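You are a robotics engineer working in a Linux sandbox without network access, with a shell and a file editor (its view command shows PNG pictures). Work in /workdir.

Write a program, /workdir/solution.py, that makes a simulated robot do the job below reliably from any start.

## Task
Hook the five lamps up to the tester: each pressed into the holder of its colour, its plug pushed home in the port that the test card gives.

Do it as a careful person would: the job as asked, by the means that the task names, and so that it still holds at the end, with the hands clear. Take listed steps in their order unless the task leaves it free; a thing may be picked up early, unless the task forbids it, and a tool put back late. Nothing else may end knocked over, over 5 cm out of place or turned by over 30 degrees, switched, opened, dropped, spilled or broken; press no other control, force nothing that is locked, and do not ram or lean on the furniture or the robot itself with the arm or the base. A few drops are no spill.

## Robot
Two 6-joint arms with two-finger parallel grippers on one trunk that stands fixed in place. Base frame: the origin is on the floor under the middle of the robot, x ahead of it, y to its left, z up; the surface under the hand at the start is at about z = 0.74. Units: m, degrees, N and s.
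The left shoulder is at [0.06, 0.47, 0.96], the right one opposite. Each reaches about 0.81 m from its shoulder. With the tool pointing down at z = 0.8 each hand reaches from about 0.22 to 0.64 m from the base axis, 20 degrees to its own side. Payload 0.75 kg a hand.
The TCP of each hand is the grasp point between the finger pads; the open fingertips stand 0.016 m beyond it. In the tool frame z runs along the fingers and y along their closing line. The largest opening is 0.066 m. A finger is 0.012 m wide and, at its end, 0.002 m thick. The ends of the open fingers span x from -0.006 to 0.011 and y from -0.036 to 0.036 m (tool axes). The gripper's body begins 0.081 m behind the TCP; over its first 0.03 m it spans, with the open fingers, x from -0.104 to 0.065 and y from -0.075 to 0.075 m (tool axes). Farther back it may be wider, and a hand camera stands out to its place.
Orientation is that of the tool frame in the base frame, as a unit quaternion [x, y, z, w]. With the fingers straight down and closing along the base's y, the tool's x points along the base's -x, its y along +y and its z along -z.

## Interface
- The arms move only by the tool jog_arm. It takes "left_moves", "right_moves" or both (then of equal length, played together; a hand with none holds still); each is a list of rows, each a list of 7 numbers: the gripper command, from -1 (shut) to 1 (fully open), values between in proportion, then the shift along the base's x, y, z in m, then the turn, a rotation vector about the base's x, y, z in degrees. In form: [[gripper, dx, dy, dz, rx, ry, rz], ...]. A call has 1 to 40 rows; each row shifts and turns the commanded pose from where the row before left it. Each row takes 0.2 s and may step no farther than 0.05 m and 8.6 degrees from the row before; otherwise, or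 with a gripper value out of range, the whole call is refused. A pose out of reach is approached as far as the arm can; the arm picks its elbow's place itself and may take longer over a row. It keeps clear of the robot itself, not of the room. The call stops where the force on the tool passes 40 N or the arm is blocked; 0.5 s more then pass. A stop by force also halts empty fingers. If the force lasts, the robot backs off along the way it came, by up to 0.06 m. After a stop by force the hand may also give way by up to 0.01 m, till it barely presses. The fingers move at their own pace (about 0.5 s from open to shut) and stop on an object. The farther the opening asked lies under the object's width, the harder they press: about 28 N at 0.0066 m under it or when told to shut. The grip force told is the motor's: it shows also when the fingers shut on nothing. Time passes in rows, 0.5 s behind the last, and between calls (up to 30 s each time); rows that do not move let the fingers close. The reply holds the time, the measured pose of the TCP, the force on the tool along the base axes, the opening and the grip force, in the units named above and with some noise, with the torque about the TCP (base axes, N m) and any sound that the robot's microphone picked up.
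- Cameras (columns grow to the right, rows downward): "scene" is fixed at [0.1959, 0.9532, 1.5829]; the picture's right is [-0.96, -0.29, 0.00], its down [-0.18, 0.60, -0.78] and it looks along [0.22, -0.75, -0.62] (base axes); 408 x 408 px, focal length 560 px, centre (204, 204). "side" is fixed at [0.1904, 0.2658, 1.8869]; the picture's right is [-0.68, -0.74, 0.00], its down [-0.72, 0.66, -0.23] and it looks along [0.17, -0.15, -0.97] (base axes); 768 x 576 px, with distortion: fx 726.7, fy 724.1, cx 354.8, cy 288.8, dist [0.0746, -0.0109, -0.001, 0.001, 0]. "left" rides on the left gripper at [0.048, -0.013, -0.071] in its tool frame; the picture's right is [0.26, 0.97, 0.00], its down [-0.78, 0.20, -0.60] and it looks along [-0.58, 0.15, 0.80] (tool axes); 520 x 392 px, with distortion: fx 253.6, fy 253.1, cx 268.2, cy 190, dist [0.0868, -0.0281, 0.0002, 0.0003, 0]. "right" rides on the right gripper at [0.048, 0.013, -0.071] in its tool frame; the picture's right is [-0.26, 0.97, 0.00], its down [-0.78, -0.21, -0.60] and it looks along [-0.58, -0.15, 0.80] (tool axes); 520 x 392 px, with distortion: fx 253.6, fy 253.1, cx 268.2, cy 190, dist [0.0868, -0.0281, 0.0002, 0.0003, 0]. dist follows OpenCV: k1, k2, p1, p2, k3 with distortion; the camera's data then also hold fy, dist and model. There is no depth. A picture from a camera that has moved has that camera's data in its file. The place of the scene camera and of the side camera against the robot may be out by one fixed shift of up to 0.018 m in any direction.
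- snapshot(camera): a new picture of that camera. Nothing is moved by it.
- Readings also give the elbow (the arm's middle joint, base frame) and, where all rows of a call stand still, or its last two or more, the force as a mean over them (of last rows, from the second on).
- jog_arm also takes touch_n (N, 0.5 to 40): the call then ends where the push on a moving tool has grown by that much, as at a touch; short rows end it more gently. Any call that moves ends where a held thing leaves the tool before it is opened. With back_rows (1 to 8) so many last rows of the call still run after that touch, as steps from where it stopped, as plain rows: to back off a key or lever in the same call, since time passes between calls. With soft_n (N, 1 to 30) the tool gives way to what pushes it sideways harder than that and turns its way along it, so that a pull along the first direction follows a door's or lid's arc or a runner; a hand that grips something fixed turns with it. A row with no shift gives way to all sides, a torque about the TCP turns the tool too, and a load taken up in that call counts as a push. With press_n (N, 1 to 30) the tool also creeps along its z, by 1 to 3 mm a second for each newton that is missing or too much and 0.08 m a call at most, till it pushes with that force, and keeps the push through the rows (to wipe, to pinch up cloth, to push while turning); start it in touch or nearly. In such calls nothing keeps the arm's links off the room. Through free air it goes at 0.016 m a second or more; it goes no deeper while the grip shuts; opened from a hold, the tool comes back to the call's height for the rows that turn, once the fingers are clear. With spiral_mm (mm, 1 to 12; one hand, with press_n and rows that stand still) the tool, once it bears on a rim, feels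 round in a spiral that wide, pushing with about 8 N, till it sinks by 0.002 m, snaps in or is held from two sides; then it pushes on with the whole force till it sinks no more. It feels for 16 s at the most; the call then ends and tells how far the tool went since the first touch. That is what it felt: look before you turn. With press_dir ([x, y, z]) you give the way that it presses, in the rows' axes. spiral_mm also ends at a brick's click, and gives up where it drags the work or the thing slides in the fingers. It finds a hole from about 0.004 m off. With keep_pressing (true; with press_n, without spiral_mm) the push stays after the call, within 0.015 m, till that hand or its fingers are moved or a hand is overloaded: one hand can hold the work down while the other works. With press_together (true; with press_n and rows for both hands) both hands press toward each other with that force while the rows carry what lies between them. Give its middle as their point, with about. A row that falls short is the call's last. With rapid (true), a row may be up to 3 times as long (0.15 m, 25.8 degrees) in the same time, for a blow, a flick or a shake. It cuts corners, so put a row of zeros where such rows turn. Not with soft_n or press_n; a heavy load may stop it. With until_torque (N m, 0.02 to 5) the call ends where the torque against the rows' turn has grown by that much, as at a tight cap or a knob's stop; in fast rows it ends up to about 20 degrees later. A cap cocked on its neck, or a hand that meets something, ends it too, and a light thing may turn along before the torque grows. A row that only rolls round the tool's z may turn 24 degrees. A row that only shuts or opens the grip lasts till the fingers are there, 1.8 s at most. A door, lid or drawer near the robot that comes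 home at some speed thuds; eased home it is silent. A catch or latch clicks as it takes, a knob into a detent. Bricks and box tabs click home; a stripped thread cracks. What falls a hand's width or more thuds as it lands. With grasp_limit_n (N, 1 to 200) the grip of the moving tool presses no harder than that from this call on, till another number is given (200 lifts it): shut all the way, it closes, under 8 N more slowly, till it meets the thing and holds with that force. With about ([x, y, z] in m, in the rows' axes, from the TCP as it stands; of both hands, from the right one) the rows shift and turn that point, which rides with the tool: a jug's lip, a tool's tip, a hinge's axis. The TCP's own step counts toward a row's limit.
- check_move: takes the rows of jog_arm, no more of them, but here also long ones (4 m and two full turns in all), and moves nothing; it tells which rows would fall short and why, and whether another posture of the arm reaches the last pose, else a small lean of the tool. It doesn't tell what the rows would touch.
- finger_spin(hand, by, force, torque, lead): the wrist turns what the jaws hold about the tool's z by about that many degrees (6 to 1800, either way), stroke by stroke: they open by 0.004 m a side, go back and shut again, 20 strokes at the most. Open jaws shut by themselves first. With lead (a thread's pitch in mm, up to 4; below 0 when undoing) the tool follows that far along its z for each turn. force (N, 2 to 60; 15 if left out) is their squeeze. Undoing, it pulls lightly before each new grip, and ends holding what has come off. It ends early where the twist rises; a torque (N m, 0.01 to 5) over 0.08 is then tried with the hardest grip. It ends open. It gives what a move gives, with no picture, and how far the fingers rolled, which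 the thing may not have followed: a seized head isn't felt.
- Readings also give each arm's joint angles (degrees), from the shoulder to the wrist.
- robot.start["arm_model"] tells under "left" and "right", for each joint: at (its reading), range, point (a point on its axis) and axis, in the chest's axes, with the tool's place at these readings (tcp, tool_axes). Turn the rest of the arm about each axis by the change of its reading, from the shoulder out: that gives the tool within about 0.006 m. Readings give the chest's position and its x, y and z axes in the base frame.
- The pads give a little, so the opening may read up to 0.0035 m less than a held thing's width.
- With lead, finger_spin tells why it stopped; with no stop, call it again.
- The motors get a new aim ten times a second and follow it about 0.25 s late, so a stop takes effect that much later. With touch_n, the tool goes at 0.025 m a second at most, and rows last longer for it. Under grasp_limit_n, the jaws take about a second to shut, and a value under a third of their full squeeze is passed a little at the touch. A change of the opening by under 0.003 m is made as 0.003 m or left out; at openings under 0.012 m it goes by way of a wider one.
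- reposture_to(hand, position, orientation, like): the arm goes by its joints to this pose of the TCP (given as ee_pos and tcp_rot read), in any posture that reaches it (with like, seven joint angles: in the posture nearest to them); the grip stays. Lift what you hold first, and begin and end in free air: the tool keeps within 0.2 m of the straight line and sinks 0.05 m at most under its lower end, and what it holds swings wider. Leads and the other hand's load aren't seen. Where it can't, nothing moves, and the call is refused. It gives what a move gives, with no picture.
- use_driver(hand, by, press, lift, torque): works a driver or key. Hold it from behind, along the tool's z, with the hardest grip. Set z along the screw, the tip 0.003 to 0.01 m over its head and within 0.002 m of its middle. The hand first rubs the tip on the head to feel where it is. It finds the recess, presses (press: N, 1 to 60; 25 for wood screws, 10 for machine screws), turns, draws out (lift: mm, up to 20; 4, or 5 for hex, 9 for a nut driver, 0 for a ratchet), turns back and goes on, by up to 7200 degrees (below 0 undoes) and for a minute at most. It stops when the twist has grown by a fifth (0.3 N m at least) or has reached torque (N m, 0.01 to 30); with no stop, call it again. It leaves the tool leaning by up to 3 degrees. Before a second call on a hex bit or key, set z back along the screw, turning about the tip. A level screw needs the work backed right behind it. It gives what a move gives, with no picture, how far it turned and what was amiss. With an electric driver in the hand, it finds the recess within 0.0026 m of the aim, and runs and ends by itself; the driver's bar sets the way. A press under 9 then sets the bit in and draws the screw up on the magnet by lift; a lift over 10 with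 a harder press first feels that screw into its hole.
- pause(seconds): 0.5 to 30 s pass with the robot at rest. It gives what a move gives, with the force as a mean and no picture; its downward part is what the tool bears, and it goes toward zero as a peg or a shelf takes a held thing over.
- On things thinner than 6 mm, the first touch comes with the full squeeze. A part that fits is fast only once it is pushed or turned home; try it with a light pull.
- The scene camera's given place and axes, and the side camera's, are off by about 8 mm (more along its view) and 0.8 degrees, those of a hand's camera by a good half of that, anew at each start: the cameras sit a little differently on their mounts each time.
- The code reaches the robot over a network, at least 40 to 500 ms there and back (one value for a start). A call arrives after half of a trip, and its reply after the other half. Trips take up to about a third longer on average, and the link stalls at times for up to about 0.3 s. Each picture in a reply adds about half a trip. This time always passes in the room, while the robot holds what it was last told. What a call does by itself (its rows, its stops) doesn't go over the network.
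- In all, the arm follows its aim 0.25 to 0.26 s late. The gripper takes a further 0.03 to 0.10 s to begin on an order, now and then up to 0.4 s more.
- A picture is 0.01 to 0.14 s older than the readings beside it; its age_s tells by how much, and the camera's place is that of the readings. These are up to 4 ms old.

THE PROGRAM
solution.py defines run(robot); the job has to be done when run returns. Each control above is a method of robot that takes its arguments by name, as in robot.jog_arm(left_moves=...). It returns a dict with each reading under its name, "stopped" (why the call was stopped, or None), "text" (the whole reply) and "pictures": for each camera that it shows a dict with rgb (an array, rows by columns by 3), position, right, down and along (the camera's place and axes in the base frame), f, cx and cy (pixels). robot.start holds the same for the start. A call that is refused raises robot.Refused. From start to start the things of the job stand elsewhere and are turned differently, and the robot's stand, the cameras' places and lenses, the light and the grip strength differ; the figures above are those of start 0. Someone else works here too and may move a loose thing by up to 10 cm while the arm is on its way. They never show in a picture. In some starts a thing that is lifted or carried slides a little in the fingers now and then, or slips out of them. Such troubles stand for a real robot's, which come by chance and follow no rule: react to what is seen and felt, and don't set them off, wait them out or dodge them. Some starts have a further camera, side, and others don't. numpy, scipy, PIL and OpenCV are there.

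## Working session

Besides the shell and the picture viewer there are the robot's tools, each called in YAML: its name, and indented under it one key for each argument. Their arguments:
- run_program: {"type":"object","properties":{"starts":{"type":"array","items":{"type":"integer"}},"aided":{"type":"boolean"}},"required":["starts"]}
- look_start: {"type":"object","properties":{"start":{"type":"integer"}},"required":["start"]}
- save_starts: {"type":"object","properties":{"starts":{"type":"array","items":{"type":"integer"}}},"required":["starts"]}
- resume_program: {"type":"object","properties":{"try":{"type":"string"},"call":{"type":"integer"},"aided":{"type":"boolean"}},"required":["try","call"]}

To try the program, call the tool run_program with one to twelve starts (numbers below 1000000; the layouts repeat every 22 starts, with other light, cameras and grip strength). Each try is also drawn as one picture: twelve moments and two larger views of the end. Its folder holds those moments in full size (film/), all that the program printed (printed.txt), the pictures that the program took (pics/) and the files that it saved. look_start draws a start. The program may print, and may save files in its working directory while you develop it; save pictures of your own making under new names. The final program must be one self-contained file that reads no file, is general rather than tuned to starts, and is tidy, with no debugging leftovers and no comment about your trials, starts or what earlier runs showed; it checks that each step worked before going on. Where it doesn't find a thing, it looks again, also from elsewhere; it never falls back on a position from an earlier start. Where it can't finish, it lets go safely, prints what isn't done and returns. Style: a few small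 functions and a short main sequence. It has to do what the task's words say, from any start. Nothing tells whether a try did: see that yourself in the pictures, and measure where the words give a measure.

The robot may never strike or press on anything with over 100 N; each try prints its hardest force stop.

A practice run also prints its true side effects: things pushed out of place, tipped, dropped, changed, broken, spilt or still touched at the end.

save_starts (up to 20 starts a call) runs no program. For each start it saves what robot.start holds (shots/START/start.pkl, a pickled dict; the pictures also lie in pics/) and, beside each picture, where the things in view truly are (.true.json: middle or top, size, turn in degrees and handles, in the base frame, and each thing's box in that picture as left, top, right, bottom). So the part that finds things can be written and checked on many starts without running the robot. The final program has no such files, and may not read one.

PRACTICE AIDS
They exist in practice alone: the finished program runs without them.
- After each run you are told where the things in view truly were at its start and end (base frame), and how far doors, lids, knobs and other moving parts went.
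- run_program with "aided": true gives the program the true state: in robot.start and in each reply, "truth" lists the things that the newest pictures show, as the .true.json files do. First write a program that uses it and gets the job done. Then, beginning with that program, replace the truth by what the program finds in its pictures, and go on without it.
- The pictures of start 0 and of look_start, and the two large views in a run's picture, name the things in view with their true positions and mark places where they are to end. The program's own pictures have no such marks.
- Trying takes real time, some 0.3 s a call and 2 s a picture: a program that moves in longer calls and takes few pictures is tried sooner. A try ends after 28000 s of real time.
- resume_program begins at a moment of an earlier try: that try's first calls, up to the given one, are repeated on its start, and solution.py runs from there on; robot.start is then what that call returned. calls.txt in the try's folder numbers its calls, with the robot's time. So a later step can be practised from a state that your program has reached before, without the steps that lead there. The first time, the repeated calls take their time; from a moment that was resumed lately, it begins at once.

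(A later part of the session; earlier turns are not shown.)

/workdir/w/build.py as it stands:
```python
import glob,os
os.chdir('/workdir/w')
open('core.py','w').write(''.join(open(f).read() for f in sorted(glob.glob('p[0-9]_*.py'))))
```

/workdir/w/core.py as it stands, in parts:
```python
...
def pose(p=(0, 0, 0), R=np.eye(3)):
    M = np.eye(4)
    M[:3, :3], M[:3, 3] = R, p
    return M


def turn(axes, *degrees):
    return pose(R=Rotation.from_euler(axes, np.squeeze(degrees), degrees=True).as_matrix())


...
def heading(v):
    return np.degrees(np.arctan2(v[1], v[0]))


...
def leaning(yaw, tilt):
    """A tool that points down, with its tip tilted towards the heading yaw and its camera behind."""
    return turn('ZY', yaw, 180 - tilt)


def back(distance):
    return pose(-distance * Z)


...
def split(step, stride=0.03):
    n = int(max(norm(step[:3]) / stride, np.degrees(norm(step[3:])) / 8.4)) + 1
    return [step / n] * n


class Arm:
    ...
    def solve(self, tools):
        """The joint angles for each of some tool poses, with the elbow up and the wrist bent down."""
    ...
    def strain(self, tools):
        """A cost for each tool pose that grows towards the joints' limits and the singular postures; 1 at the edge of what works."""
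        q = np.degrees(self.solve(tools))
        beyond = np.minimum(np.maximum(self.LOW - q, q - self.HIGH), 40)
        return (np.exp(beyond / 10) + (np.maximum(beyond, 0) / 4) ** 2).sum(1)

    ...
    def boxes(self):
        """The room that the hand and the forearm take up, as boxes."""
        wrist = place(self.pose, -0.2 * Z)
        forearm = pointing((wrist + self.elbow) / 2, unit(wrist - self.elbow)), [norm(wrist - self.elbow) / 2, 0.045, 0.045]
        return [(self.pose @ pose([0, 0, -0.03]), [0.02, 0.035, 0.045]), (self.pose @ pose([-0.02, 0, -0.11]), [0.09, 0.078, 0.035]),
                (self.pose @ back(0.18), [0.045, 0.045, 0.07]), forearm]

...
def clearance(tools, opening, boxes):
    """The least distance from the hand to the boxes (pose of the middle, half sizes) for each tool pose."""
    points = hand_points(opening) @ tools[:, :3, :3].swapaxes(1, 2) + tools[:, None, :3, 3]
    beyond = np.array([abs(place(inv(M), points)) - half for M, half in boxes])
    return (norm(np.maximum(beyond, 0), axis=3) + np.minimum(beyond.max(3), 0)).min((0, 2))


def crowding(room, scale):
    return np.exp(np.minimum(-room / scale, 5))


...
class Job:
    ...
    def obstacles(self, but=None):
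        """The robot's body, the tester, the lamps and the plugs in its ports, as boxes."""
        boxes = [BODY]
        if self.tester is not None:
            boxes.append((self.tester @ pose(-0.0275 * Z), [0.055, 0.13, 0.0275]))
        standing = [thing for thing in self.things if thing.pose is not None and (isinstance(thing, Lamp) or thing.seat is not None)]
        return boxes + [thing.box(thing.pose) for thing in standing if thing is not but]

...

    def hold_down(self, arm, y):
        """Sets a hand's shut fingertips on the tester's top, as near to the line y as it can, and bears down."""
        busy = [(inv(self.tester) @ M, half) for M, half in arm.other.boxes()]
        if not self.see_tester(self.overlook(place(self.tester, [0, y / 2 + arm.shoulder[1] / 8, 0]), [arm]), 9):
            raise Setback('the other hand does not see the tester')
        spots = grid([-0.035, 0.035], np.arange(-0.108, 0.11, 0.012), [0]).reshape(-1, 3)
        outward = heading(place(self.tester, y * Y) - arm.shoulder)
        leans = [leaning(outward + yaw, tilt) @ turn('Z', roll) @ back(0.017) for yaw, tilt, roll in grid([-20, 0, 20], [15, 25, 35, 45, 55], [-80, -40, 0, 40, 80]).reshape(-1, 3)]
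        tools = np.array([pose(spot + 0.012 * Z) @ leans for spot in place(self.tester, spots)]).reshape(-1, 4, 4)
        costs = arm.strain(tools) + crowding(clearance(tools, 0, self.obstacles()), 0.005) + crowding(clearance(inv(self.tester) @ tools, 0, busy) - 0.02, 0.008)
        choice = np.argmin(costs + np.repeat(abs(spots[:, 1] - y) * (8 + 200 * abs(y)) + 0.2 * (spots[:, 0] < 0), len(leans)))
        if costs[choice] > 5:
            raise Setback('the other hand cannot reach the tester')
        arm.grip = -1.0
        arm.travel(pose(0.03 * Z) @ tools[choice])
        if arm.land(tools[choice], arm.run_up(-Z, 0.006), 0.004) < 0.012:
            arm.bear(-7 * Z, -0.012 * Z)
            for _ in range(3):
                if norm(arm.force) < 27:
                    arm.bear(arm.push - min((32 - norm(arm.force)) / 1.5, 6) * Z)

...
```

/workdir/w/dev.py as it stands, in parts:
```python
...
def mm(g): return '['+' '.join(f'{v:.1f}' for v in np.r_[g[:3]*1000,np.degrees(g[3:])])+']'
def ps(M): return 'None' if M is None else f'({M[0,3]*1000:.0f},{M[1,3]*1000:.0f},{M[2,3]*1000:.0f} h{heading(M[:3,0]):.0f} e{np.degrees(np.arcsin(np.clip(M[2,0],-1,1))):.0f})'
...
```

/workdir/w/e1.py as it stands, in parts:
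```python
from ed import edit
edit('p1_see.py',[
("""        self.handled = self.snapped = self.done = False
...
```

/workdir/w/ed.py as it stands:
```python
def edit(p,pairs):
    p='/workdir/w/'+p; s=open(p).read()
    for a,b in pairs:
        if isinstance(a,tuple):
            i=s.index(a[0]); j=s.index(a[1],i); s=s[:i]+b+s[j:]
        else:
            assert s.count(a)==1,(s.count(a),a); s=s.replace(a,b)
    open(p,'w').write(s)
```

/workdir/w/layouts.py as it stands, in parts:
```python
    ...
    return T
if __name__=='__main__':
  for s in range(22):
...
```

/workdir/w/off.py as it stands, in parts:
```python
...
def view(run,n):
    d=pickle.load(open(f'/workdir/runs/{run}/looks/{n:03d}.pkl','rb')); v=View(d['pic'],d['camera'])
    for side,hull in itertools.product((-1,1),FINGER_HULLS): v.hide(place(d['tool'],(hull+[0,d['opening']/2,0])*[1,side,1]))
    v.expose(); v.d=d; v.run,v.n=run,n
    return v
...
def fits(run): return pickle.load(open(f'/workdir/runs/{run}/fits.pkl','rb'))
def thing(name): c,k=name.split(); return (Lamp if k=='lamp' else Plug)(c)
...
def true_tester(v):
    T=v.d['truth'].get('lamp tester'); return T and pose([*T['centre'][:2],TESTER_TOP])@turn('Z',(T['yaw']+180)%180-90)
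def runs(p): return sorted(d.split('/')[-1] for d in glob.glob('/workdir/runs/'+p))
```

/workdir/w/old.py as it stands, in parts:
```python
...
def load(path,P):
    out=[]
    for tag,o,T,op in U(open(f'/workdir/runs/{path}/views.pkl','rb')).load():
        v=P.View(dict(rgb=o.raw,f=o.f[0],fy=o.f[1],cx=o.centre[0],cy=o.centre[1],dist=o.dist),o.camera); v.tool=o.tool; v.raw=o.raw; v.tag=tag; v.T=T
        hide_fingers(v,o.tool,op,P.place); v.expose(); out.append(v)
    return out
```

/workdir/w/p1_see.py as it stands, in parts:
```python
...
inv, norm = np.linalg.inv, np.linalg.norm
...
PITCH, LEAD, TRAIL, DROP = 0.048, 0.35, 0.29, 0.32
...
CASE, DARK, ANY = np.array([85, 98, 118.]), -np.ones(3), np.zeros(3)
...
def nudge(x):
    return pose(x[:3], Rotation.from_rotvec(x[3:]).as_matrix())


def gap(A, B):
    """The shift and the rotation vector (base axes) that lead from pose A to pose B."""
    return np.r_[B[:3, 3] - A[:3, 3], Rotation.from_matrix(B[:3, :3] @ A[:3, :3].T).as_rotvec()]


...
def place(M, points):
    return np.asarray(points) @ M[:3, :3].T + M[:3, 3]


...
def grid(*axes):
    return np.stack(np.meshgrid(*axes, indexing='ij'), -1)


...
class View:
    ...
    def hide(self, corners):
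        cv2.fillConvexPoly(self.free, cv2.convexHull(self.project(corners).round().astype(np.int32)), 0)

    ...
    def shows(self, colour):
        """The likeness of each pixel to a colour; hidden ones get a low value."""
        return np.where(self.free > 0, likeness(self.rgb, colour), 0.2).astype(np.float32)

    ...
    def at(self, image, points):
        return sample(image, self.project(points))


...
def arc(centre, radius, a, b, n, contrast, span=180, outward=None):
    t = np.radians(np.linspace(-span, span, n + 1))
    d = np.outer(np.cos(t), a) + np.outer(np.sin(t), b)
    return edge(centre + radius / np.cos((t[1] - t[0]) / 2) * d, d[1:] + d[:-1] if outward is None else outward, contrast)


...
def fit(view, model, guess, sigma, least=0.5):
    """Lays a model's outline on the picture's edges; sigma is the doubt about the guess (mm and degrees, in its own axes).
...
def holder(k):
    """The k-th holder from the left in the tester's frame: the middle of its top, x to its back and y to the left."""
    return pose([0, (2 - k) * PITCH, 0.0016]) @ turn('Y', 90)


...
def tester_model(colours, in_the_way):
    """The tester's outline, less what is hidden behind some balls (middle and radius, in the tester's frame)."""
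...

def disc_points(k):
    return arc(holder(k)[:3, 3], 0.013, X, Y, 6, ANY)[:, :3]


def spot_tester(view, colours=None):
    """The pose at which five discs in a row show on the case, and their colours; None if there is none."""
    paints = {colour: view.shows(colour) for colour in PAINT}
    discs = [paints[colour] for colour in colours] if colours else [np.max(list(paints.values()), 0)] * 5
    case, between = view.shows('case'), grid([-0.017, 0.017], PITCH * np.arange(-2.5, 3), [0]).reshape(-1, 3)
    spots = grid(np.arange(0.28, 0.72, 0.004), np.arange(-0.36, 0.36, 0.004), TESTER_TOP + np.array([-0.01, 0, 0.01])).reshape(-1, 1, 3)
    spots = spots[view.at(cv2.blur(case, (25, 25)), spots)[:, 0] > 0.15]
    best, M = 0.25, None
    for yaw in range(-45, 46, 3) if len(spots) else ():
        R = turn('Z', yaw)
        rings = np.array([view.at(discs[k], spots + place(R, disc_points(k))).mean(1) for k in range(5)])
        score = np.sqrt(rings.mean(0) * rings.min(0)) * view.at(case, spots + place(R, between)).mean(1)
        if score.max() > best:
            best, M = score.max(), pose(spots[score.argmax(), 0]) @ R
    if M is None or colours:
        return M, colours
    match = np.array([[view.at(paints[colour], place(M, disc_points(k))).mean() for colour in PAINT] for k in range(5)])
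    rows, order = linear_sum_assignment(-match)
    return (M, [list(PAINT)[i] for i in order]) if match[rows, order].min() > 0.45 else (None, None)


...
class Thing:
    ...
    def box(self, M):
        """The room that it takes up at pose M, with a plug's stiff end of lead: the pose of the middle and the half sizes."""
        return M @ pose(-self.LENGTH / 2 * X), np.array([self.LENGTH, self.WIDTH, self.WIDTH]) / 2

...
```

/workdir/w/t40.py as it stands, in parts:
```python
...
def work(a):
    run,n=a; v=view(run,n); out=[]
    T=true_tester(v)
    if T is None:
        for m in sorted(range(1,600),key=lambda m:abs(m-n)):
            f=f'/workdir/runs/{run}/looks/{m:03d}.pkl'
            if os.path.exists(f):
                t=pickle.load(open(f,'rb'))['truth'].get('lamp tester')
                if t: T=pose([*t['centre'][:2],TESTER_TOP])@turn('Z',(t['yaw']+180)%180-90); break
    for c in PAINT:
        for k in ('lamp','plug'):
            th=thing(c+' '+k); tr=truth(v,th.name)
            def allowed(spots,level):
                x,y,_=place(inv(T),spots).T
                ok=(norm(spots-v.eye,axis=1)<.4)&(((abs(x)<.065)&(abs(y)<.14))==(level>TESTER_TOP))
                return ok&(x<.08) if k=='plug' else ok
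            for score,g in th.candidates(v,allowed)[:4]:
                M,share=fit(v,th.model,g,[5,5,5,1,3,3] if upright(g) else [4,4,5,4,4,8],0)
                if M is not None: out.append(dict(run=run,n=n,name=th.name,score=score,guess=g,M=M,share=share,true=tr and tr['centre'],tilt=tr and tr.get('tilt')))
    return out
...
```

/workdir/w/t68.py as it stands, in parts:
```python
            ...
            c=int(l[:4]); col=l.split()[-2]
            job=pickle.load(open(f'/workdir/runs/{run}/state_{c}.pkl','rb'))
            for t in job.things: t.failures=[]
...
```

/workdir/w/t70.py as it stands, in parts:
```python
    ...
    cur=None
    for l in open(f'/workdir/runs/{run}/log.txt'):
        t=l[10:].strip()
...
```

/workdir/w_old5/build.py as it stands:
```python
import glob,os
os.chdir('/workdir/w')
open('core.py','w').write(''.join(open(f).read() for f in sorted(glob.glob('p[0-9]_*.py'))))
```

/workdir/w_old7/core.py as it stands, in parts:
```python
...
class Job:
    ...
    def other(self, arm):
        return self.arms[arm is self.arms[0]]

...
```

View /workdir/w/m2.png

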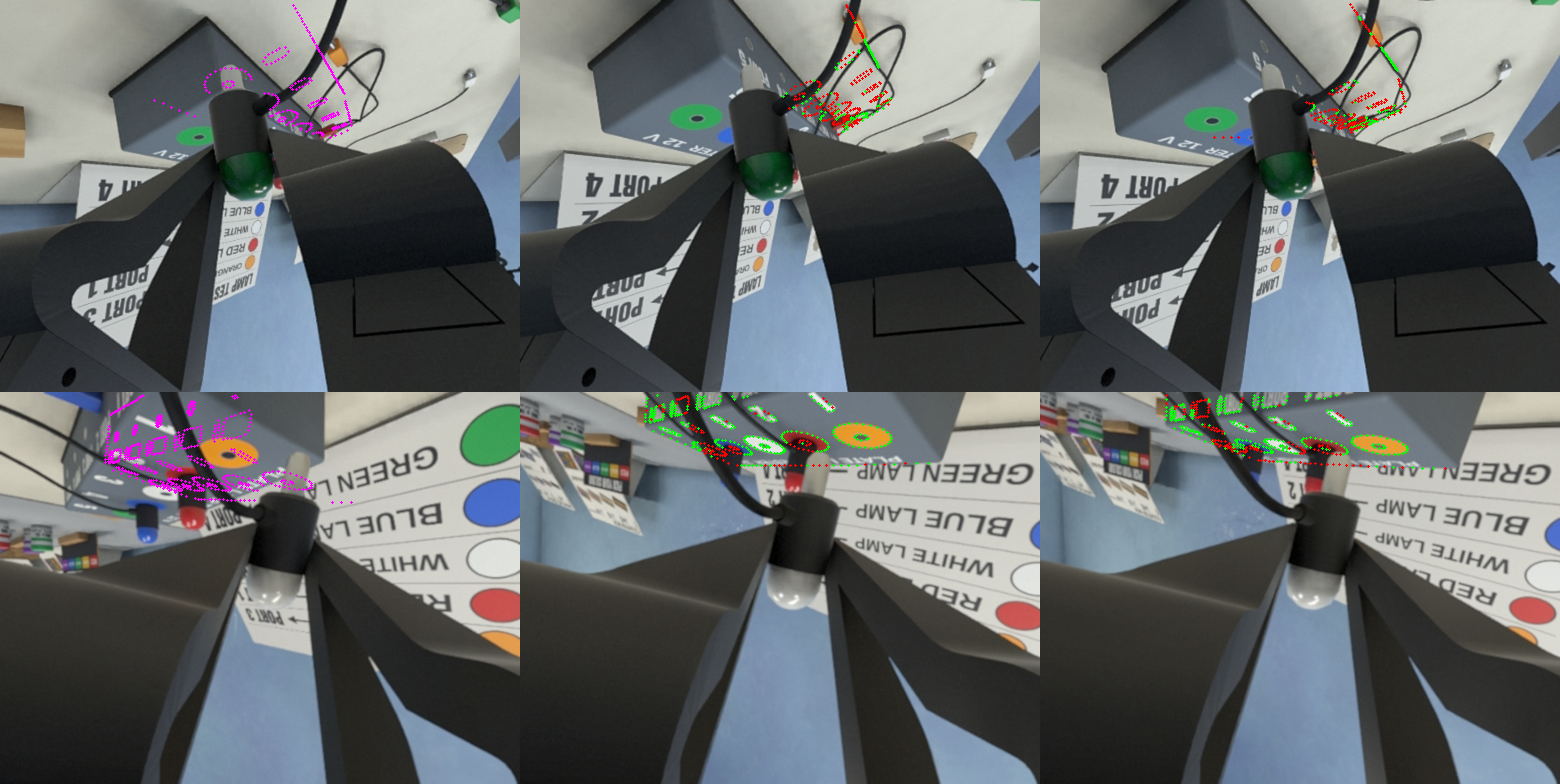

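```bash
cd /workdir; cp -r w w_old9 2>/dev/null; cd w; python3 - <<'E'
from ed import edit
edit('p1_see.py',[
("""def disc_points(k):
    return arc(holder(k)[:3, 3], 0.013, X, Y, 6, ANY)[:, :3]

""","""ON_DISCS = [arc(holder(k)[:3, 3], 0.013, X, Y, 6, ANY)[:, :3] for k in range(5)]
ON_CASE = grid([-0.017, 0.017], PITCH * np.arange(-2.5, 3), [0]).reshape(-1, 3)


def swing_tester(view, M, colours):
    \"\"\"The pose M, swung about the camera till most of the discs and of the case lie on their colours.\"\"\"
    angles = np.radians(np.arange(-14, 14.1, 0.7))
    poses = np.array([view.camera @ nudge(np.r_[0, 0, 0, a, b, 0]) for a in angles for b in angles]) @ inv(view.camera) @ M

    def share(colour, points):
        return view.at(view.shows(colour), points @ poses[:, :3, :3].swapaxes(1, 2) + poses[:, None, :3, 3]).mean(1)
    return poses[np.argmax(sum(map(share, colours, ON_DISCS)) * share('case', ON_CASE))]

"""),
("""    case, between = view.shows('case'), grid([-0.017, 0.017], PITCH * np.arange(-2.5, 3), [0]).reshape(-1, 3)
""","""    case = view.shows('case')
"""),
("place(R, disc_points(k))","place(R, ON_DISCS[k])"),("place(R, between)","place(R, ON_CASE)"),("place(M, disc_points(k))","place(M, ON_DISCS[k])"),
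])
E
python3 build.py; cat > t72.py <<'E'
from off import *
cols=['orange','red','white','blue','green']; ims=[]; N=0
for run in runs('036*'):
    F=fits(run)
    for n in sorted({x[0] for x in F}):
        f=[x for x in F if x[0]==n and x[1]=='tester']
        if not f or max(x[5] for x in f)>.5 and f[0][5]>.5: continue
        v=view(run,n); h=[x for x in F if x[0]==n and x[1]!='tester' and x[4] is not None]
        if h and v.d['opening']<.023:
            t=thing(h[0][1]); middle,half=t.box(h[0][4]); v.hide(place(middle,half*list(itertools.product((-1,1),repeat=3))))
        model=tester_model(cols,[]); g=f[0][2]; t0=time.time(); g2=swing_tester(v,g,cols); t1=time.time()
        M,s=fit(v,model,g2,[8]*3+[3]*3,0.4); N+=1
        if M is not None or max(x[5] for x in f)>.4:
            T=true_tester(v)
            print(run[9:],n,[round(x[5],2) for x in f],round(s,2),M is not None and mm(gap(g,M)),'| true',M is not None and T is not None and mm(gap(T,M)),f'{t1-t0:.2f}')
print(N)
E
python3 t72.py
```

```text
0 120 [0.5] 0.22 False | true False 0.10
0 157 [0.45] 0.76 [-6.1 -11.5 -24.2 2.2 3.6 -3.4] | true False 0.10
0 167 [0.41] 0.77 [-7.0 -12.0 -23.5 2.4 3.4 -3.5] | true False 0.10
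10 39 [0.21] 0.72 [37.7 -30.1 13.0 -1.4 -1.7 -3.1] | true [27.3 -19.2 13.2 3.1 0.9 -7.2] 0.10
10 41 [0.2] 0.51 [57.0 -35.2 14.5 -1.4 -1.4 -12.7] | true [43.4 -23.6 11.9 3.2 1.1 -16.5] 0.08
10 75 [0.29] 0.77 [-24.1 -15.1 -28.5 1.2 10.0 -3.5] | true False 0.09
10 81 [0.33] 0.85 [-17.7 22.1 -6.7 1.8 2.4 2.8] | true False 0.09
10 115 [0.25, 0.88] 0.67 [-2.6 13.3 15.0 2.2 6.4 -16.4] | true [6.0 -23.3 0.6 6.3 8.6 -5.0] 0.10
10 117 [0.45] 0.47 [-14.8 5.4 -23.5 3.2 1.1 1.9] | true [-9.2 -17.9 -22.7 9.2 10.0 -3.1] 0.09
10 159 [0.3] 0.5 [29.5 -19.8 27.0 -2.8 -6.6 -2.3] | true [14.8 -30.9 16.4 0.4 -3.2 -7.0] 0.11
12 39 [0.5] 0.39 False | true False 0.10
12 43 [0.26] 0.74 [-12.6 21.4 -28.6 2.8 5.1 -1.5] | true [-12.1 10.6 -14.6 -3.9 7.5 3.9] 0.10
12 45 [0.24] 0.66 [-4.4 25.6 -26.3 2.8 4.9 -1.2] | true [-8.6 13.5 -16.8 -3.6 7.2 4.0] 0.10
12 47 [0.47] 0.42 [-1.9 19.4 -12.8 0.9 0.1 0.7] | true [-6.4 8.0 -4.2 -5.8 2.5 5.6] 0.10
12 81 [0.26] 0.42 [18.5 9.7 7.0 -5.8 -1.0 1.4] | true False 0.12
12 86 [0.47] 0.39 False | true False 0.11
13 72 [0.5] 0.34 False | true False 0.11
14 47 [0.18] 0.67 [-17.3 -0.7 -13.5 2.3 3.5 -1.8] | true [-13.3 -10.5 -1.2 2.0 -1.0 -5.4] 0.11
16 49 [0.48] 0.65 [-0.7 -0.4 -3.9 1.7 5.2 -0.2] | true [-4.8 -2.3 -4.0 2.8 4.1 -2.9] 0.10
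16 80 [0.44] 0.0 False | true False 0.10
16 93 [0.2] 0.84 [-23.0 22.2 -24.8 5.6 1.8 -3.2] | true False 0.10
16 94 [0.17] 0.61 [-24.1 15.2 -17.9 2.1 7.4 -6.1] | true False 0.10
16 117 [0.44] 0.0 False | true False 0.10
16 139 [0.0] 0.63 [28.2 10.2 0.7 1.1 -12.0 12.1] | true [28.7 -8.6 10.4 1.2 -13.9 9.3] 0.10
4 126 [0.44] 0.25 False | true False 0.10
5 13 [0.41] 0.36 False | true False 0.11
5 76 [0.44] 0.11 False | true False 0.11
5 86 [0.5] 0.15 False | true False 0.10
5 121 [0.44] 0.14 False | true False 0.10
6 70 [0.44] 0.8 [-10.3 -31.4 -6.0 2.2 0.4 -5.1] | true False 0.11
6 78 [0.29] 0.8 [-19.2 -43.6 2.7 1.0 0.9 -0.0] | true False 0.11
6 80 [0.43] 0.27 False | true False 0.10
6 81 [0.46] 0.78 [-9.6 -49.4 3.0 4.7 -1.1 2.4] | true False 0.11
6 84 [0.43] 0.15 False | true False 0.10
6 86 [0.49] 0.82 [-19.7 -52.8 2.4 -0.7 0.5 -0.7] | true False 0.11
6 90 [0.5] 0.16 False | true False 0.12
8 18 [0.45] 0.15 False | true False 0.10
8 99 [0.44] 0.36 False | true False 0.10
9 35 [0.25] 0.93 [-17.7 11.7 -31.0 2.2 1.8 -0.5] | true [-10.3 -3.1 -8.7 3.0 -3.5 -2.1] 0.11
9 64 [0.15] 0.82 [-6.4 25.8 -36.4 -1.0 5.6 4.3] | true [-2.1 -0.4 -0.2 -1.5 0.3 2.2] 0.11
270
```

```bash
cd /workdir/w; cat > t73.py <<'E'
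from off import *
def cases(pat):
  for run in runs(pat):
    F=fits(run); n=0; last={}
    for l in open(f'/workdir/runs/{run}/log.txt'):
        t=l[10:].strip()
        if t.startswith('#'): n=int(t.split()[0][1:]); last[t.split()[2]]=n
        if t.startswith('mount ='): c=int(l[:4]); name=t.split()[-2]
        if t.startswith('hold_down') and '->' not in t:
            side=t.split()[1]; y=float(t.split()[3])/1000
            job=pickle.load(open(f'/workdir/runs/{run}/state_{c}.pkl','rb')); arm=job.arms[side=='right']; o=arm.other
            m=last[o.side]; o.pose=pickle.load(open(f'/workdir/runs/{run}/looks/{m:03d}.pkl','rb'))['tool']; o.joints=q=o.solve(o.pose[None])[0]
            M=np.eye(4)
            for a,p,d in list(zip(o.axes,o.points,q-o.zero))[:2]: R=Rotation.from_rotvec(a*d).as_matrix(); M=M@pose(p-R@p,R)
            o.elbow=place(M,o.points[2])
            T=lambda k:max([x for x in F if x[0]==k and x[1]=='tester'],key=lambda x:x[5])[4]
            if T(n+1) is None: continue
            yield run,name,job,arm,y,T(m),T(n+1)
if __name__=='__main__':
  for run,name,job,arm,y,T0,T1 in cases(sys.argv[1]):
    busy=[(inv(T0)@M,h) for M,h in arm.other.boxes()]; job.tester=T1; self=job
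    for t in job.things:
        if t.seat is not None: t.pose=T1@t.seat
    spots = grid([-0.035, 0.035], np.arange(-0.108, 0.11, 0.012), [0]).reshape(-1, 3)
    outward = heading(place(self.tester, y * Y) - arm.shoulder)
    L=grid([-20, 0, 20], [15, 25, 35, 45, 55], [-80, -40, 0, 40, 80]).reshape(-1, 3)
    leans = [leaning(outward + yaw, tilt) @ turn('Z', roll) @ back(0.017) for yaw, tilt, roll in L]
    tools = np.array([pose(spot + 0.012 * Z) @ leans for spot in place(self.tester, spots)]).reshape(-1, 4, 4)
    a,b,c=arm.strain(tools), crowding(clearance(tools, 0, self.obstacles()), 0.005), clearance(inv(self.tester) @ tools, 0, busy)
    costs=a+b+crowding(c - 0.02, 0.008); d=np.repeat(abs(spots[:, 1] - y),len(leans))
    i = np.argmin(costs + d * (8 + 200 * abs(y)) + np.repeat(0.2 * (spots[:, 0] < 0), len(leans)))
    j = np.argmin(costs + 100*(costs>3)+ d * (8 + 200 * abs(y)) + np.repeat(0.2 * (spots[:, 0] < 0), len(leans)))
    f=lambda i:f'{a[i]:.1f}+{b[i]:.1f}+({c[i]*1000:.0f}mm) d{d[i]*1000:.0f} x{spots[i//len(leans),0]*1000:.0f} {L[i%len(leans)]}'
    if abs(y)>.04: print(run[9:],name[0],arm.side[0],int(y*1000),ps(T1),f(i),'|',f(j) if j!=i else '')
E
python3 t73.py '036*'
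```

```text
0 r r 96 (524,49,795 h-0 e-3) 1.0+0.2+(35mm) d120 x35 [20 45 80] | Traceback (most recent call last):
  File "/workdir/w/t73.py", line 20, in <module>
    for run,name,job,arm,y,T0,T1 in cases(sys.argv[1]):
                                    ~~~~~^^^^^^^^^^^^^
  File "/workdir/w/t73.py", line 18, in cases
    yield run,name,job,arm,y,T(m),T(n+1)
                             ~^^^
  File "/workdir/w/t73.py", line 16, in <lambda>
    T=lambda k:max([x for x in F if x[0]==k and x[1]=='tester'],key=lambda x:x[5])[4]
               ~~~^^^^^^^^^^^^^^^^^^^^^^^^^^^^^^^^^^^^^^^^^^^^^^^^^^^^^^^^^^^^^^^^
ValueError: max() iterable argument is empty
```

```bash
cd /workdir/w; sed -i "s/key=lambda x:x\[5\])\[4\]/key=lambda x:x[5],default=[None]*6)[4]/; s/if T(n+1) is None: continue/if T(n+1) is None or T(m) is None: continue/" t73.py; python3 t73.py '036*'
```

```text
0 r r 96 (524,49,795 h-0 e-3) 1.0+0.2+(35mm) d120 x35 [20 45 80] | 
0 w r -96 (534,51,804 h-4 e-3) 0.5+0.2+(8mm) d12 x35 [20 55 80] | 
10 r l 96 (482,-164,782 h-9 e1) 1.0+0.5+(-5mm) d12 x35 [-20  55 -80] | 
10 g l -48 (491,-168,795 h-8 e2) 0.7+0.2+(37mm) d120 x-35 [-20  55 -80] | 
10 w l -96 (493,-167,797 h-8 e2) 1.3+0.2+(38mm) d120 x-35 [-20  55 -80] | 
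12 r l 96 (595,-161,818 h17 e-3) 2.6+0.2+(5mm) d12 x35 [-20  55 -80] | 
12 b l 48 (590,-163,816 h17 e-3) 2.9+0.2+(16mm) d60 x35 [-20  55 -80] | 
12 w l -96 (567,-167,804 h14 e-4) 1.3+0.1+(47mm) d168 x-35 [ 0 45 80] | 
12 g l -48 (577,-168,811 h15 e-3) 0.9+0.2+(54mm) d144 x-35 [-20  55 -80] | 
13 g r -48 (443,-19,798 h-8 e0) 0.2+0.2+(29mm) d60 x35 [20 55 80] | 
13 r r 96 (447,-19,798 h-9 e1) 0.2+0.1+(34mm) d120 x35 [20 25 80] | 
13 w r -96 (447,-19,797 h-10 e1) 0.2+0.2+(18mm) d12 x35 [20 55 80] | 
13 b l 48 (442,-28,799 h-13 e0) 0.3+0.5+(13mm) d60 x35 [-20  55 -80] | 
14 g r -48 (502,54,794 h-11 e-1) 0.4+0.2+(20mm) d60 x35 [20 45 80] | 
14 r r 96 (499,54,793 h-11 e-2) 0.6+0.3+(43mm) d120 x35 [20 45 40] | 
14 w r -96 (503,53,795 h-11 e-1) 0.4+0.2+(16mm) d12 x35 [20 55 80] | 
14 b r 48 (501,54,793 h-10 e-2) 0.5+0.2+(44mm) d96 x-35 [20 55 80] | 
16 r l 96 (415,10,799 h-1 e1) 0.4+0.1+(11mm) d12 x35 [-20  45 -80] | 
16 g r -48 (418,19,796 h3 e1) 0.2+0.3+(31mm) d60 x35 [20 55 80] | 
16 w r -96 (429,26,795 h-3 e1) 0.3+0.2+(12mm) d12 x35 [20 55 80] | 
4 g l -48 (487,-145,786 h4 e0) 0.7+0.2+(37mm) d108 x-35 [-20  55 -80] | 
4 r l 96 (477,-150,787 h4 e1) 0.7+0.2+(6mm) d0 x35 [-20  55 -80] | 
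4 w l -96 (492,-144,787 h1 e0) 1.0+0.3+(46mm) d120 x-35 [-20  55 -80] | 
4 b l 48 (483,-146,787 h2 e-0) 0.6+0.2+(11mm) d60 x35 [-20  55 -80] | 
5 r l 96 (434,-15,796 h-7 e2) 0.3+0.6+(11mm) d12 x35 [-20  55 -80] | 
5 w r -96 (434,-13,804 h-8 e1) 0.4+0.1+(19mm) d12 x35 [20 45 80] | 
5 g r -48 (435,-15,802 h-8 e1) 0.2+0.2+(28mm) d60 x35 [20 55 80] | 
6 r l 96 (504,-57,792 h-14 e1) 0.6+3.1+(8mm) d12 x35 [-20  55 -80] | 
6 g l -48 (507,-59,795 h-14 e1) 0.4+0.2+(42mm) d108 x-35 [-20  55 -80] | 
6 b l 48 (503,-59,794 h-15 e1) 0.5+0.4+(27mm) d60 x35 [-20  55 -80] | 
7 g r -48 (501,28,795 h-3 e-3) 0.4+0.2+(17mm) d60 x35 [20 45 80] | 
7 w r -96 (506,25,794 h-4 e-3) 0.4+2.2+(12mm) d12 x35 [20 55 80] | 
7 b l 48 (503,25,808 h1 e2) 0.3+0.3+(45mm) d60 x35 [-20  55 -80] | 
7 b l 48 (503,25,808 h2 e2) 0.3+0.3+(39mm) d60 x35 [-20  55 -80] | 
7 r r 96 (496,24,791 h-2 e-3) 0.3+0.2+(39mm) d132 x-35 [20 55 80] | 
8 r l 96 (468,-119,800 h-5 e2) 0.5+0.2+(0mm) d12 x35 [-20  55 -80] | 
8 g l -48 (470,-117,800 h-7 e2) 0.5+0.2+(34mm) d96 x-35 [-20  55 -80] | 
8 b l 48 (442,-102,800 h13 e1) 0.3+0.2+(25mm) d60 x35 [-20  55 -80] | 
9 g l -48 (539,-62,796 h-16 e4) 0.5+0.1+(43mm) d108 x-35 [-20  55 -80] | 
9 r r 96 (534,-60,796 h-13 e1) 0.5+0.5+(22mm) d60 x35 [20 45 80] | 
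9 w l -96 (540,-65,803 h-16 e4) 0.6+0.4+(35mm) d96 x-35 [-20  55 -40] | 
9 b l 48 (537,-60,792 h-16 e3) 0.7+0.3+(36mm) d60 x35 [-20  55 -80] | 
```

```bash
cd /workdir/w; sed -i "s/L=grid(.*/L=grid([-40,-20, 0, 20,40], [20, 35, 45, 55,65], [-110,-90,-70, -35, 0, 35,70, 90,110]).reshape(-1, 3)/; s/np.arange(-0.108, 0.11, 0.012)/np.arange(-0.108, 0.11, 0.024)/; s/if abs(y)>.04/if abs(y)>.04 and y*arm.shoulder[1]>0/" t73.py; time python3 t73.py '036*'
```

```text
0 w r -96 (534,51,804 h-4 e-3) 0.6+0.1+(35mm) d12 x35 [ 40  65 110] | 
10 r l 96 (482,-164,782 h-9 e1) 8.2+0.3+(21mm) d12 x35 [-40  65 -90] | 
12 r l 96 (595,-161,818 h17 e-3) 1.9+1.3+(13mm) d12 x35 [-20  65 -90] | 
12 b l 48 (590,-163,816 h17 e-3) 2.2+1.4+(20mm) d60 x35 [-20  65 -90] | 
13 g r -48 (443,-19,798 h-8 e0) 0.2+0.1+(41mm) d36 x35 [  40   65 -110] | 
13 w r -96 (447,-19,797 h-10 e1) 0.1+0.1+(42mm) d12 x35 [40 65 90] | 
13 b l 48 (442,-28,799 h-13 e0) 0.3+0.1+(46mm) d60 x35 [ -40   65 -110] | 
14 g r -48 (502,54,794 h-11 e-1) 0.5+0.2+(40mm) d36 x35 [40 65 90] | 
14 w r -96 (503,53,795 h-11 e-1) 0.4+0.2+(39mm) d12 x35 [40 65 90] | 
16 r l 96 (415,10,799 h-1 e1) 0.1+0.2+(37mm) d12 x35 [ -40   65 -110] | 
16 g r -48 (418,19,796 h3 e1) 0.2+0.2+(45mm) d36 x35 [ 40  65 110] | 
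16 w r -96 (429,26,795 h-3 e1) 0.2+0.1+(39mm) d12 x35 [40 65 90] | 
4 r l 96 (477,-150,787 h4 e1) 1.0+0.2+(35mm) d12 x35 [-40  65 -90] | 
4 b l 48 (483,-146,787 h2 e-0) 1.2+0.1+(28mm) d60 x35 [-40  55 -90] | 
5 r l 96 (434,-15,796 h-7 e2) 0.2+0.2+(35mm) d12 x35 [-40  65 -90] | 
5 w r -96 (434,-13,804 h-8 e1) 0.1+0.2+(37mm) d12 x35 [  40   65 -110] | 
5 g r -48 (435,-15,802 h-8 e1) 0.2+0.2+(46mm) d36 x35 [ 40  65 110] | 
6 r l 96 (504,-57,792 h-14 e1) 0.7+0.2+(36mm) d12 x35 [-40  65 -90] | 
6 b l 48 (503,-59,794 h-15 e1) 0.3+0.1+(42mm) d60 x-35 [-40  65 110] | 
7 g r -48 (501,28,795 h-3 e-3) 0.3+0.1+(43mm) d60 x35 [40 55 90] | 
7 w r -96 (506,25,794 h-4 e-3) 0.4+0.2+(36mm) d12 x35 [40 65 90] | 
7 b l 48 (503,25,808 h1 e2) 0.3+0.2+(52mm) d36 x35 [-40  65 110] | 
7 b l 48 (503,25,808 h2 e2) 0.3+0.2+(48mm) d36 x35 [-40  65 110] | 
8 r l 96 (468,-119,800 h-5 e2) 0.7+0.9+(30mm) d12 x35 [-40  65 -90] | 
8 b l 48 (442,-102,800 h13 e1) 0.5+0.2+(32mm) d12 x35 [-40  55 -70] | 
9 b l 48 (537,-60,792 h-16 e3) 0.4+0.1+(39mm) d60 x-35 [-40  55 -90] | 
real	0m34.668s
user	0m28.017s
sys	0m5.086s
```

```bash
cd /workdir/w; sed -i "s/L=grid(.*/L=grid([-35,-18, 0, 18,35], [25, 42, 55], [-95,-70, -35, 0, 35,70, 95]).reshape(-1, 3)/; s/c - 0.02, 0.008/c - 0.012, 0.008/; s/costs>3/costs>4/" t73.py; time python3 t73.py '036*'; grep -h "brace" ../runs/036_start{0,13,14,16,5}/log.txt | cut -c11-120 | awk 'NR%3==0' | head -30
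```

```text
0 w r -96 (534,51,804 h-4 e-3) 0.4+0.1+(25mm) d12 x35 [35 55 95] | 
10 r l 96 (482,-164,782 h-9 e1) 3.1+0.6+(16mm) d12 x35 [-35  55 -70] | 
12 r l 96 (595,-161,818 h17 e-3) 2.1+0.2+(5mm) d12 x35 [-18  55 -70] | 
12 b l 48 (590,-163,816 h17 e-3) 2.3+0.2+(15mm) d60 x35 [-18  55 -70] | 
13 g r -48 (443,-19,798 h-8 e0) 0.1+0.2+(35mm) d36 x35 [35 55 95] | 
13 w r -96 (447,-19,797 h-10 e1) 0.1+0.1+(19mm) d12 x35 [35 55 95] | 
13 b l 48 (442,-28,799 h-13 e0) 0.2+0.1+(31mm) d60 x35 [-35  55 -95] | 
14 g r -48 (502,54,794 h-11 e-1) 0.3+0.1+(41mm) d60 x35 [35 55 95] | 
14 w r -96 (503,53,795 h-11 e-1) 0.3+0.1+(18mm) d12 x35 [35 55 95] | 
16 r l 96 (415,10,799 h-1 e1) 0.1+0.1+(25mm) d12 x35 [-35  55 -95] | 
16 g r -48 (418,19,796 h3 e1) 0.2+0.2+(32mm) d36 x35 [35 55 95] | 
16 w r -96 (429,26,795 h-3 e1) 0.2+0.1+(17mm) d12 x35 [35 55 95] | 
4 r l 96 (477,-150,787 h4 e1) 0.7+0.2+(25mm) d12 x35 [-35  55 -70] | 
4 b l 48 (483,-146,787 h2 e-0) 0.8+0.1+(18mm) d60 x35 [-35  55 -95] | 
5 r l 96 (434,-15,796 h-7 e2) 0.2+0.7+(17mm) d12 x35 [-35  55 -95] | 
5 w r -96 (434,-13,804 h-8 e1) 0.1+0.1+(20mm) d12 x35 [35 55 95] | 
5 g r -48 (435,-15,802 h-8 e1) 0.1+0.2+(33mm) d36 x35 [35 55 95] | 
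6 r l 96 (504,-57,792 h-14 e1) 0.5+0.2+(15mm) d12 x35 [-35  42 -70] | 
6 b l 48 (503,-59,794 h-15 e1) 0.2+0.1+(25mm) d60 x-35 [-35  55 -95] | 
7 g r -48 (501,28,795 h-3 e-3) 0.3+0.1+(29mm) d60 x35 [35 42 95] | 
7 w r -96 (506,25,794 h-4 e-3) 0.3+0.2+(16mm) d12 x35 [35 42 70] | 
7 b l 48 (503,25,808 h1 e2) 0.2+0.3+(19mm) d12 x35 [-35  42 -70] | 
7 b l 48 (503,25,808 h2 e2) 0.2+0.4+(37mm) d36 x35 [-35  55 -95] | 
8 r l 96 (468,-119,800 h-5 e2) 0.5+0.2+(15mm) d12 x35 [-35  42 -70] | 
8 b l 48 (442,-102,800 h13 e1) 0.4+0.2+(27mm) d12 x35 [-35  55 -70] | 
9 b l 48 (537,-60,792 h-16 e3) 0.3+0.1+(38mm) d60 x-35 [-35  55 -95] | 
   brace -15.05935972498359 F [-3.4 -2.2 31. ] at [  30. -120.   21.] [ 29.  49.  79.  85.  31. -30.]
   brace -13.0 F [1.2 0.  2.9] at [-55. -63. -31.] [ 40.  50.  86.  94.  25. -36.]
  brace 0.0 F [ 1.7 -0.9 -6.7] at [-49. -50.   7.] [ 40.  47.  84.  87.  25. -27.]
   brace -16.63196923742267 F [-5.6 -6.7 29.5] at [-42. -40.   8.] [ 41.  49.  80.  88.  26. -29.]
   brace -7.0 F [-3.2  4.7 16.3] at [-44.  61.   9.] [ 30.  40. 100. 104.  31. -51.]
   brace -22.89761010645099 F [ 6.6 -4.8 29.7] at [-44.  61.   9.] [ 30.  40. 100. 103.  31. -51.]
   brace -13.0 F [-3.1 -2.5 20.2] at [  27. -112.    5.] [ 29.  35. 112. 112.  35. -63.]
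  brace 0.0 F [-1.1 -0.9 -5.6] at [  37. -102.   20.] [ 29.  32. 113. 108.  33. -56.]
   brace -19.0 F [ 3.4  4.7 19.3] at [  27. -123.    4.] [ 28.  34. 114. 112.  35. -62.]
   brace -7.0 F [-2.5 -2.2 14. ] at [ 30. -36.  11.] [41. 43. 76. 20. 42. 34.]
  brace 0.0 F [ 0.5  0.5 -5.7] at [ 39. -28.  28.] [40. 42. 75. 18. 45. 36.]
   brace -19.0 F [-0.8  4.  23.5] at [  29. -125.    5.] [ 28.  34. 115. 118.  34. -66.]
   brace -7.0 F [-1.8  3.7 13.9] at [ 23. 121.   6.] [ 32.  41.  98. 104.  30. -48.]
   brace -23.530952549646756 F [ 1.8 -3.5 27.2] at [ 23. 121.   6.] [ 32.  41.  98. 103.  30. -48.]
   brace -11.31295339241153 F [-11.3  -7.6  28.5] at [  32. -109.   19.] [ 33.  45.  88.  96.  30. -41.]
   brace -13.0 F [-4.8 -4.  26.9] at [  30. -120.   15.] [ 34.  42.  87.  68.  25. -11.]
   brace -13.0 F [-2.7 -3.5 23.8] at [ 38. -35.  19.] [ 39.  55.  61.  48.  33. -29.]
  brace 0.0 F [ -9.3 -13.5  -5.3] at [ -59. -121.  198.] [54. 34. 52. -9. 88. 54.]
  brace 0.0 F [ 4.9  4.9 -7.2] at [-24. -58.  19.] [ 43.  42.  92. 101.  22. -39.]
   brace -13.0 F [-0.9 -1.  18.2] at [  24. -124.    4.] [ 32.  37. 108. 108.  33. -57.]
  brace 0.0 F [ 0.7 -1.4 -5.1] at [  37. -106.   20.] [ 32.  33. 109. 103.  32. -50.]
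   brace -19.0 F [ 2.2  2.5 24.2] at [  29. -112.    4.] [ 33.  39. 105. 107.  34. -56.]
   brace -7.0 F [-0.9 -4.  14. ] at [  25. -123.    5.] [ 34.  37. 110. 120.  31. -64.]
   brace -25.0 F [ 4.8  8.  26. ] at [  26. -124.    5.] [ 34.  37. 110. 119.  31. -63.]
   brace -13.0 F [ 2.6  2.1 12.1] at [  27. -115.   -0.] [ 29.  35. 113. 111.  35. -61.]
  brace 0.0 F [-1.6 -0.2 -5.4] at [  35. -101.   22.] [ 29.  31. 114. 106.  34. -55.]
   brace -13.0 F [ 2.3  3.  14.4] at [  26. -123.    3.] [ 33.  31. 113.  98.  22. -43.]
  brace 0.0 F [-1.8 -0.2 -6.7] at [  36. -109.   25.] [ 33.  27. 113.  86.  21. -30.]
   brace -19.0 F [ 1.2  4.9 18.4] at [  26. -126.    0.] [ 28.  34. 115. 112.  35. -63.]
real	0m16.305s
user	0m13.458s
sys	0m2.106s
```

```bash
cd /workdir/runs; cat 03*/log.txt | grep "   >" | cut -c11- | sed 's/[-0-9.]\+/N/g; s/^ *//' | tr '|' '\n' | sed 's/^ *>\? *//' | cut -c1-90 | sort | uniq -c | sort -rn | head -40
```

```text
    235 heard: snap
     39 right hand out of reach, approached as far as the arm can: row N (row N: the arm would mee
     38 right hand out of reach, approached as far as the arm can: row N (row N: the arm is stretc
     30 left hand out of reach, approached as far as the arm can: row N (row N: the arm is stretch
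     14 stopped in row N (left hand): the force on the tool passed its limit at N N (the readings 
     13 stopped in row N (right hand): the force on the tool passed its limit at N N (the readings
      3 stopped in row N (right hand): the arm was blocked; the commanded pose is now the measured
      2 stopped in row N (right hand): the held thing left the tool; the commanded pose is now the
      2 right hand out of reach, approached as far as the arm can: row N (row N: joint N at its en
      2 heard: snap 
      1 stopped in row N (left hand): the held thing left the tool; the commanded pose is now the 
      1 right hand out of reach, approached as far as the arm can: row N (row N: the arm can't tak
      1 left hand out of reach, approached as far as the arm can: row N (row N: joint N at its end
      1 heard: pop
```

```bash
cd /workdir/runs; for f in $(grep -l "left the tool" 0*/log.txt); do echo == $f; grep -v "fit \|land ->" $f | grep -B5 -A7 "left the tool" | cut -c1-150; done; ls -d 03* | sed 's/.*start//' | sort -n | uniq -c | tr '\n' ' '
```

```text
== 027_start10/log.txt
 440  1048   #104 look right [ 282. -191.  851.] [ 55.   5. 130. -12.  29.  25.]
 440  1048   plan -> right cost 1.52 angle 20 rolls 0,-10 goal (-56,-48,-29 h0 e0)
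 440  1048  approach -> right cost 1.52 angle 20 rolls 0,-10 goal (-56,-48,-29 h0 e0)
 443  1054   #105 look right [ 316. -188.  791.] [ 50.  18. 127. -15.  18.  26.]
 448  1065  pick -> opening 0.0122 off [7.1 0.0 2.8 0.0 -0.0 0.0]
 449  1066     > stopped in row 4 (right hand): the held thing left the tool; the commanded pose is now the measured one
 449  1066  recover 
 450  1067  find green plug
 452  1070   #106 look right [ 258. -186.  922.] [ 60.   2. 116. -10.  59.  65.]
 452  1070  find -> (328,-177,743 h20 e-4) true [0.334, -0.185, 0.746] tilt 90
 452  1070   plan -> right cost 1.09 angle 20 rolls 0,0 goal (-56,-48,-29 h0 e0)
 454  1074   #107 look right [ 288. -181.  858.] [ 57.   7. 125. -17.  36.  49.]
 454  1074   plan -> right cost 1.14 angle 20 rolls 0,0 goal (-56,-48,-29 h0 e0)
--
 721  1632  #155 look right [ 470. -104.  783.] [ 49.  46.  75. -27.  53.  92.]
 721  1632  see_held -> [1.2 0.5 -3.2 0.6 -4.7 1.2]
 731  1651  push FAIL 19.5N (-2.3 1.9 0.5) (4.6 3.1 0.2) 6 6 8 10 13 (19.1 10.0 4.6) q47,73 slip 1,-5
 735  1657  #156 look right [ 472. -105.  782.] [ 49.  47.  75. -27.  52.  92.]
 735  1657  see_held -> [0.5 0.6 -3.5 0.7 -5.8 1.4]
 744  1673     > stopped in row 3 (right hand): the held thing left the tool; the commanded pose is now the measured one
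 744  1673  push FAIL 17.0N (-1.0 0.6 -1.7) (4.7 2.8 -1.0) 5 6 7 10 (11.7 7.1 4.1) q47,74 slip 1,-6
 748  1679  #157 look right [ 474. -108.  783.] [ 48.  46.  75. -26.  52.  92.]
 748  1679   !! SETBACK the blue plug does not show in the fingers
 748  1679  recover 
 749  1682  find blue plug
 751  1684   #158 look right [ 410. -108.  922.] [49. 28. 77. -8. 70. 52.]
 751  1684  find -> (517,-105,749 h-31 e2) true [0.509, -0.101, 0.764] tilt 94 rel [-74.  47.  -4.]
--
1342  2962  see_held -> [3.6 -0.0 -0.9 -0.1 -1.6 -0.2]
1346  2975  #274 look right [ 433. -220.  796.] [ 40.  31. 100. -19.  47.  94.]
1346  2975  see_held -> [4.4 -0.1 -1.7 -0.2 -1.6 -0.1]
1348  2980  #275 look right [ 431. -222.  804.] [ 40.  30. 100. -19.  48.  94.]
1348  2980  see_held -> [5.3 -0.3 -2.1 -0.3 -2.1 0.2]
1354  2992     > stopped in row 2 (right hand): the held thing left the tool; the commanded pose is now the measured one
1354  2992  push FAIL 9.5N (-1.0 0.4 0.2) (8.3 0.2 1.2) 9 (8.8 1.1 0.3) q30,100 slip 5,-2
1358  2999  #276 look right [ 430. -224.  803.] [ 40.  29. 102. -18.  46.  94.]
1358  2999   !! SETBACK the white plug does not show in the fingers
1358  2999  recover 
1359  3004  find white plug
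1361  3006   #277 look right [ 363. -225.  927.] [ 42.   7. 108.  -8.  59.  46.]
1363  3014   #278 look right [ 299. -153.  931.] [ 57.   8. 106. -10.  61.  62.]
--
1578  3465  #321 look right [ 525. -119.  776.] [ 52.  65.  49. -50.  76. 112.]
1578  3465  see_held -> [1.6 0.8 -7.4 1.1 21.6 2.0]
1581  3473  push FAIL 4.5N (-2.5 -0.2 0.2) (3.8 1.2 0.4)   q65,49 slip 2,22
1585  3478  #322 look right [ 526. -119.  775.] [ 51.  68.  44. -48.  80. 109.]
1585  3478  see_held -> [2.0 0.6 -6.8 1.0 19.7 1.4]
1591  3488     > stopped in row 2 (right hand): the held thing left the tool; the commanded pose is now the measured one
1591  3488  push FAIL 9.5N (-2.2 2.2 0.5) (5.0 2.2 1.0) 6 (8.6 4.1 10.3) q69,42 slip 2,20
1595  3495  #323 look right [ 526. -116.  777.] [ 51.  68.  42. -45.  80. 107.]
1595  3495   !! SETBACK the blue plug does not show in the fingers
1595  3495  recover 
1596  3497  find blue plug
1598  3501   #324 look right [ 462. -112.  934.] [44. 35. 63. -6. 76. 47.]
1598  3501  find -> (526,-135,739 h-74 e-3) true [0.534, -0.13, 0.746] tilt 89 rel [-86.  33. -22.]
== 030_start3/log.txt
  80   190  push FAIL 22.0N (-1.5 0.2 1.3) (4.6 0.7 1.0) 5 6 7 7 8 (9.2 0.3 0.6) q56,61 slip 0,-0 F [-23. -24.   6.  -8.   6.  22.]
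  82   193     > stopped in row 4 (right hand): the force on the tool passed its limit at 40 N (the readings are from after the stop); the commanded p
  82   193  PRINT the right arm was stopped; trying again
  82   193  recover 
  83   194   set_down 
  84   196       > stopped in row 5 (right hand): the held thing left the tool; the commanded pose is now the measured one
  84   196    !! SETBACK the right arm was stopped
  86   198  find blue plug
  89   209   #20 look left [389.  61. 923.] [55. 33. 68. -9. 74. 56.]
  89   209  find -> (461,31,766 h-13 e4) true [0.443, 0.049, 0.767] tilt 88 rel [-71.  49.  -1.]
  89   209   plan -> left cost 1.22 angle 20 rolls 0,0 goal (-56,48,-29 h0 e0)
  91   212   #21 look left [411.  59. 868.] [51. 28. 93. -9. 33. 46.]
  91   212   !! SETBACK the blue plug is not where it was
== 030_start5/log.txt
 277   706  #70 look left [326. -54. 806.] [ 69.  44.  78. -30.  38.  81.]
 277   706  see_held -> [4.9 0.2 -0.5 -0.6 -4.2 0.3]
 281   718  hold_down right y -48
 283   723   #71 look right [ 342. -114.  969.] [56. 17. 86. -9. 73. 58.]
 286   731   brace [ -0.  -0. -16.] F [ 2.8  2.2 26.3] at [ 32. -83.   9.] [41. 40. 80.  9. 48. 48.]
 292   740     > stopped in row 2 (left hand): the held thing left the tool; the commanded pose is now the measured one
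 293   743  brace [0. 0. 0.] F [-0.8 -0.6 -6.6] at [ 44. -68.  59.] [41. 36. 77.  9. 51. 49.]
 294   748  push FAIL 19.5N (-2.0 -0.7 1.1) (5.2 -1.0 -0.4) 7 7 8 8 (9.3 -1.8 3.3) q46,77 slip 5,-4 F [-28.  20.   6.   2.  -0.  26.]
 297   752  #72 look left [360. -38. 914.] [ 66.  35.  71. -23.  53.  69.]
 297   752   !! SETBACK the green plug does not show in the fingers
 297   752  PRINT the green plug does not show in the fingers; trying again
 297   752  recover 
 299   757  find green plug
== 036_start8/log.txt
 190   441   brace -7.0 F [-4.2  5.5 12.7] at [-44.  76.   4.] [ 46.  47.  84.  94.  24. -34.]
 191   442   brace -13.0 F [-2.8  2.8 18.1] at [-43.  76.   4.] [ 46.  48.  84.  94.  24. -34.]
 192   444   brace -19.0 F [ 0.5 -0.5 23. ] at [-43.  76.   4.] [ 46.  48.  84.  94.  24. -34.]
 193   445   brace -24.99275533466153 F [ 3.6 -5.9 28. ] at [-43.  76.   4.] [ 46.  48.  84.  94.  24. -34.]
 198   454     > heard: snap
 199   456     > stopped in row 6 (right hand): the held thing left the tool; the commanded pose is now the measured one
 200   458  brace 0.0 F [ 7.6 -7.4 -8.1] at [-33.  59.  26.] [ 46.  45.  84.  87.  24. -26.]
 201   463  push SNAP 15.9N 4.7 5.4 6.3 7.5 9.0 22.3 (22.3 1.7 3.9) F [18 21 20 21 17]
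 203   465 mount =========== orange lamp
 203   465   plan -> left cost 0.78 angle 120 rolls 10,10 goal (0,96,2 h0 e-90)
 206   475   #45 look left [467. 100. 871.] [ 49.  30.  89. -32.  40.  61.]
 206   475  approach -> left cost 0.86 angle 120 rolls 10,20 goal (0,96,2 h0 e-90)
 209   482   #46 look left [490.  91. 819.] [ 48.  40.  83. -33.  37.  61.]
      2 0       1 1       1 2       3 3       3 4       3 5       2 6       2 7       2 8       2 9       3 10       1 11       1 12       2 13       1 14       1 15       2 16       1 17       1 19 
```

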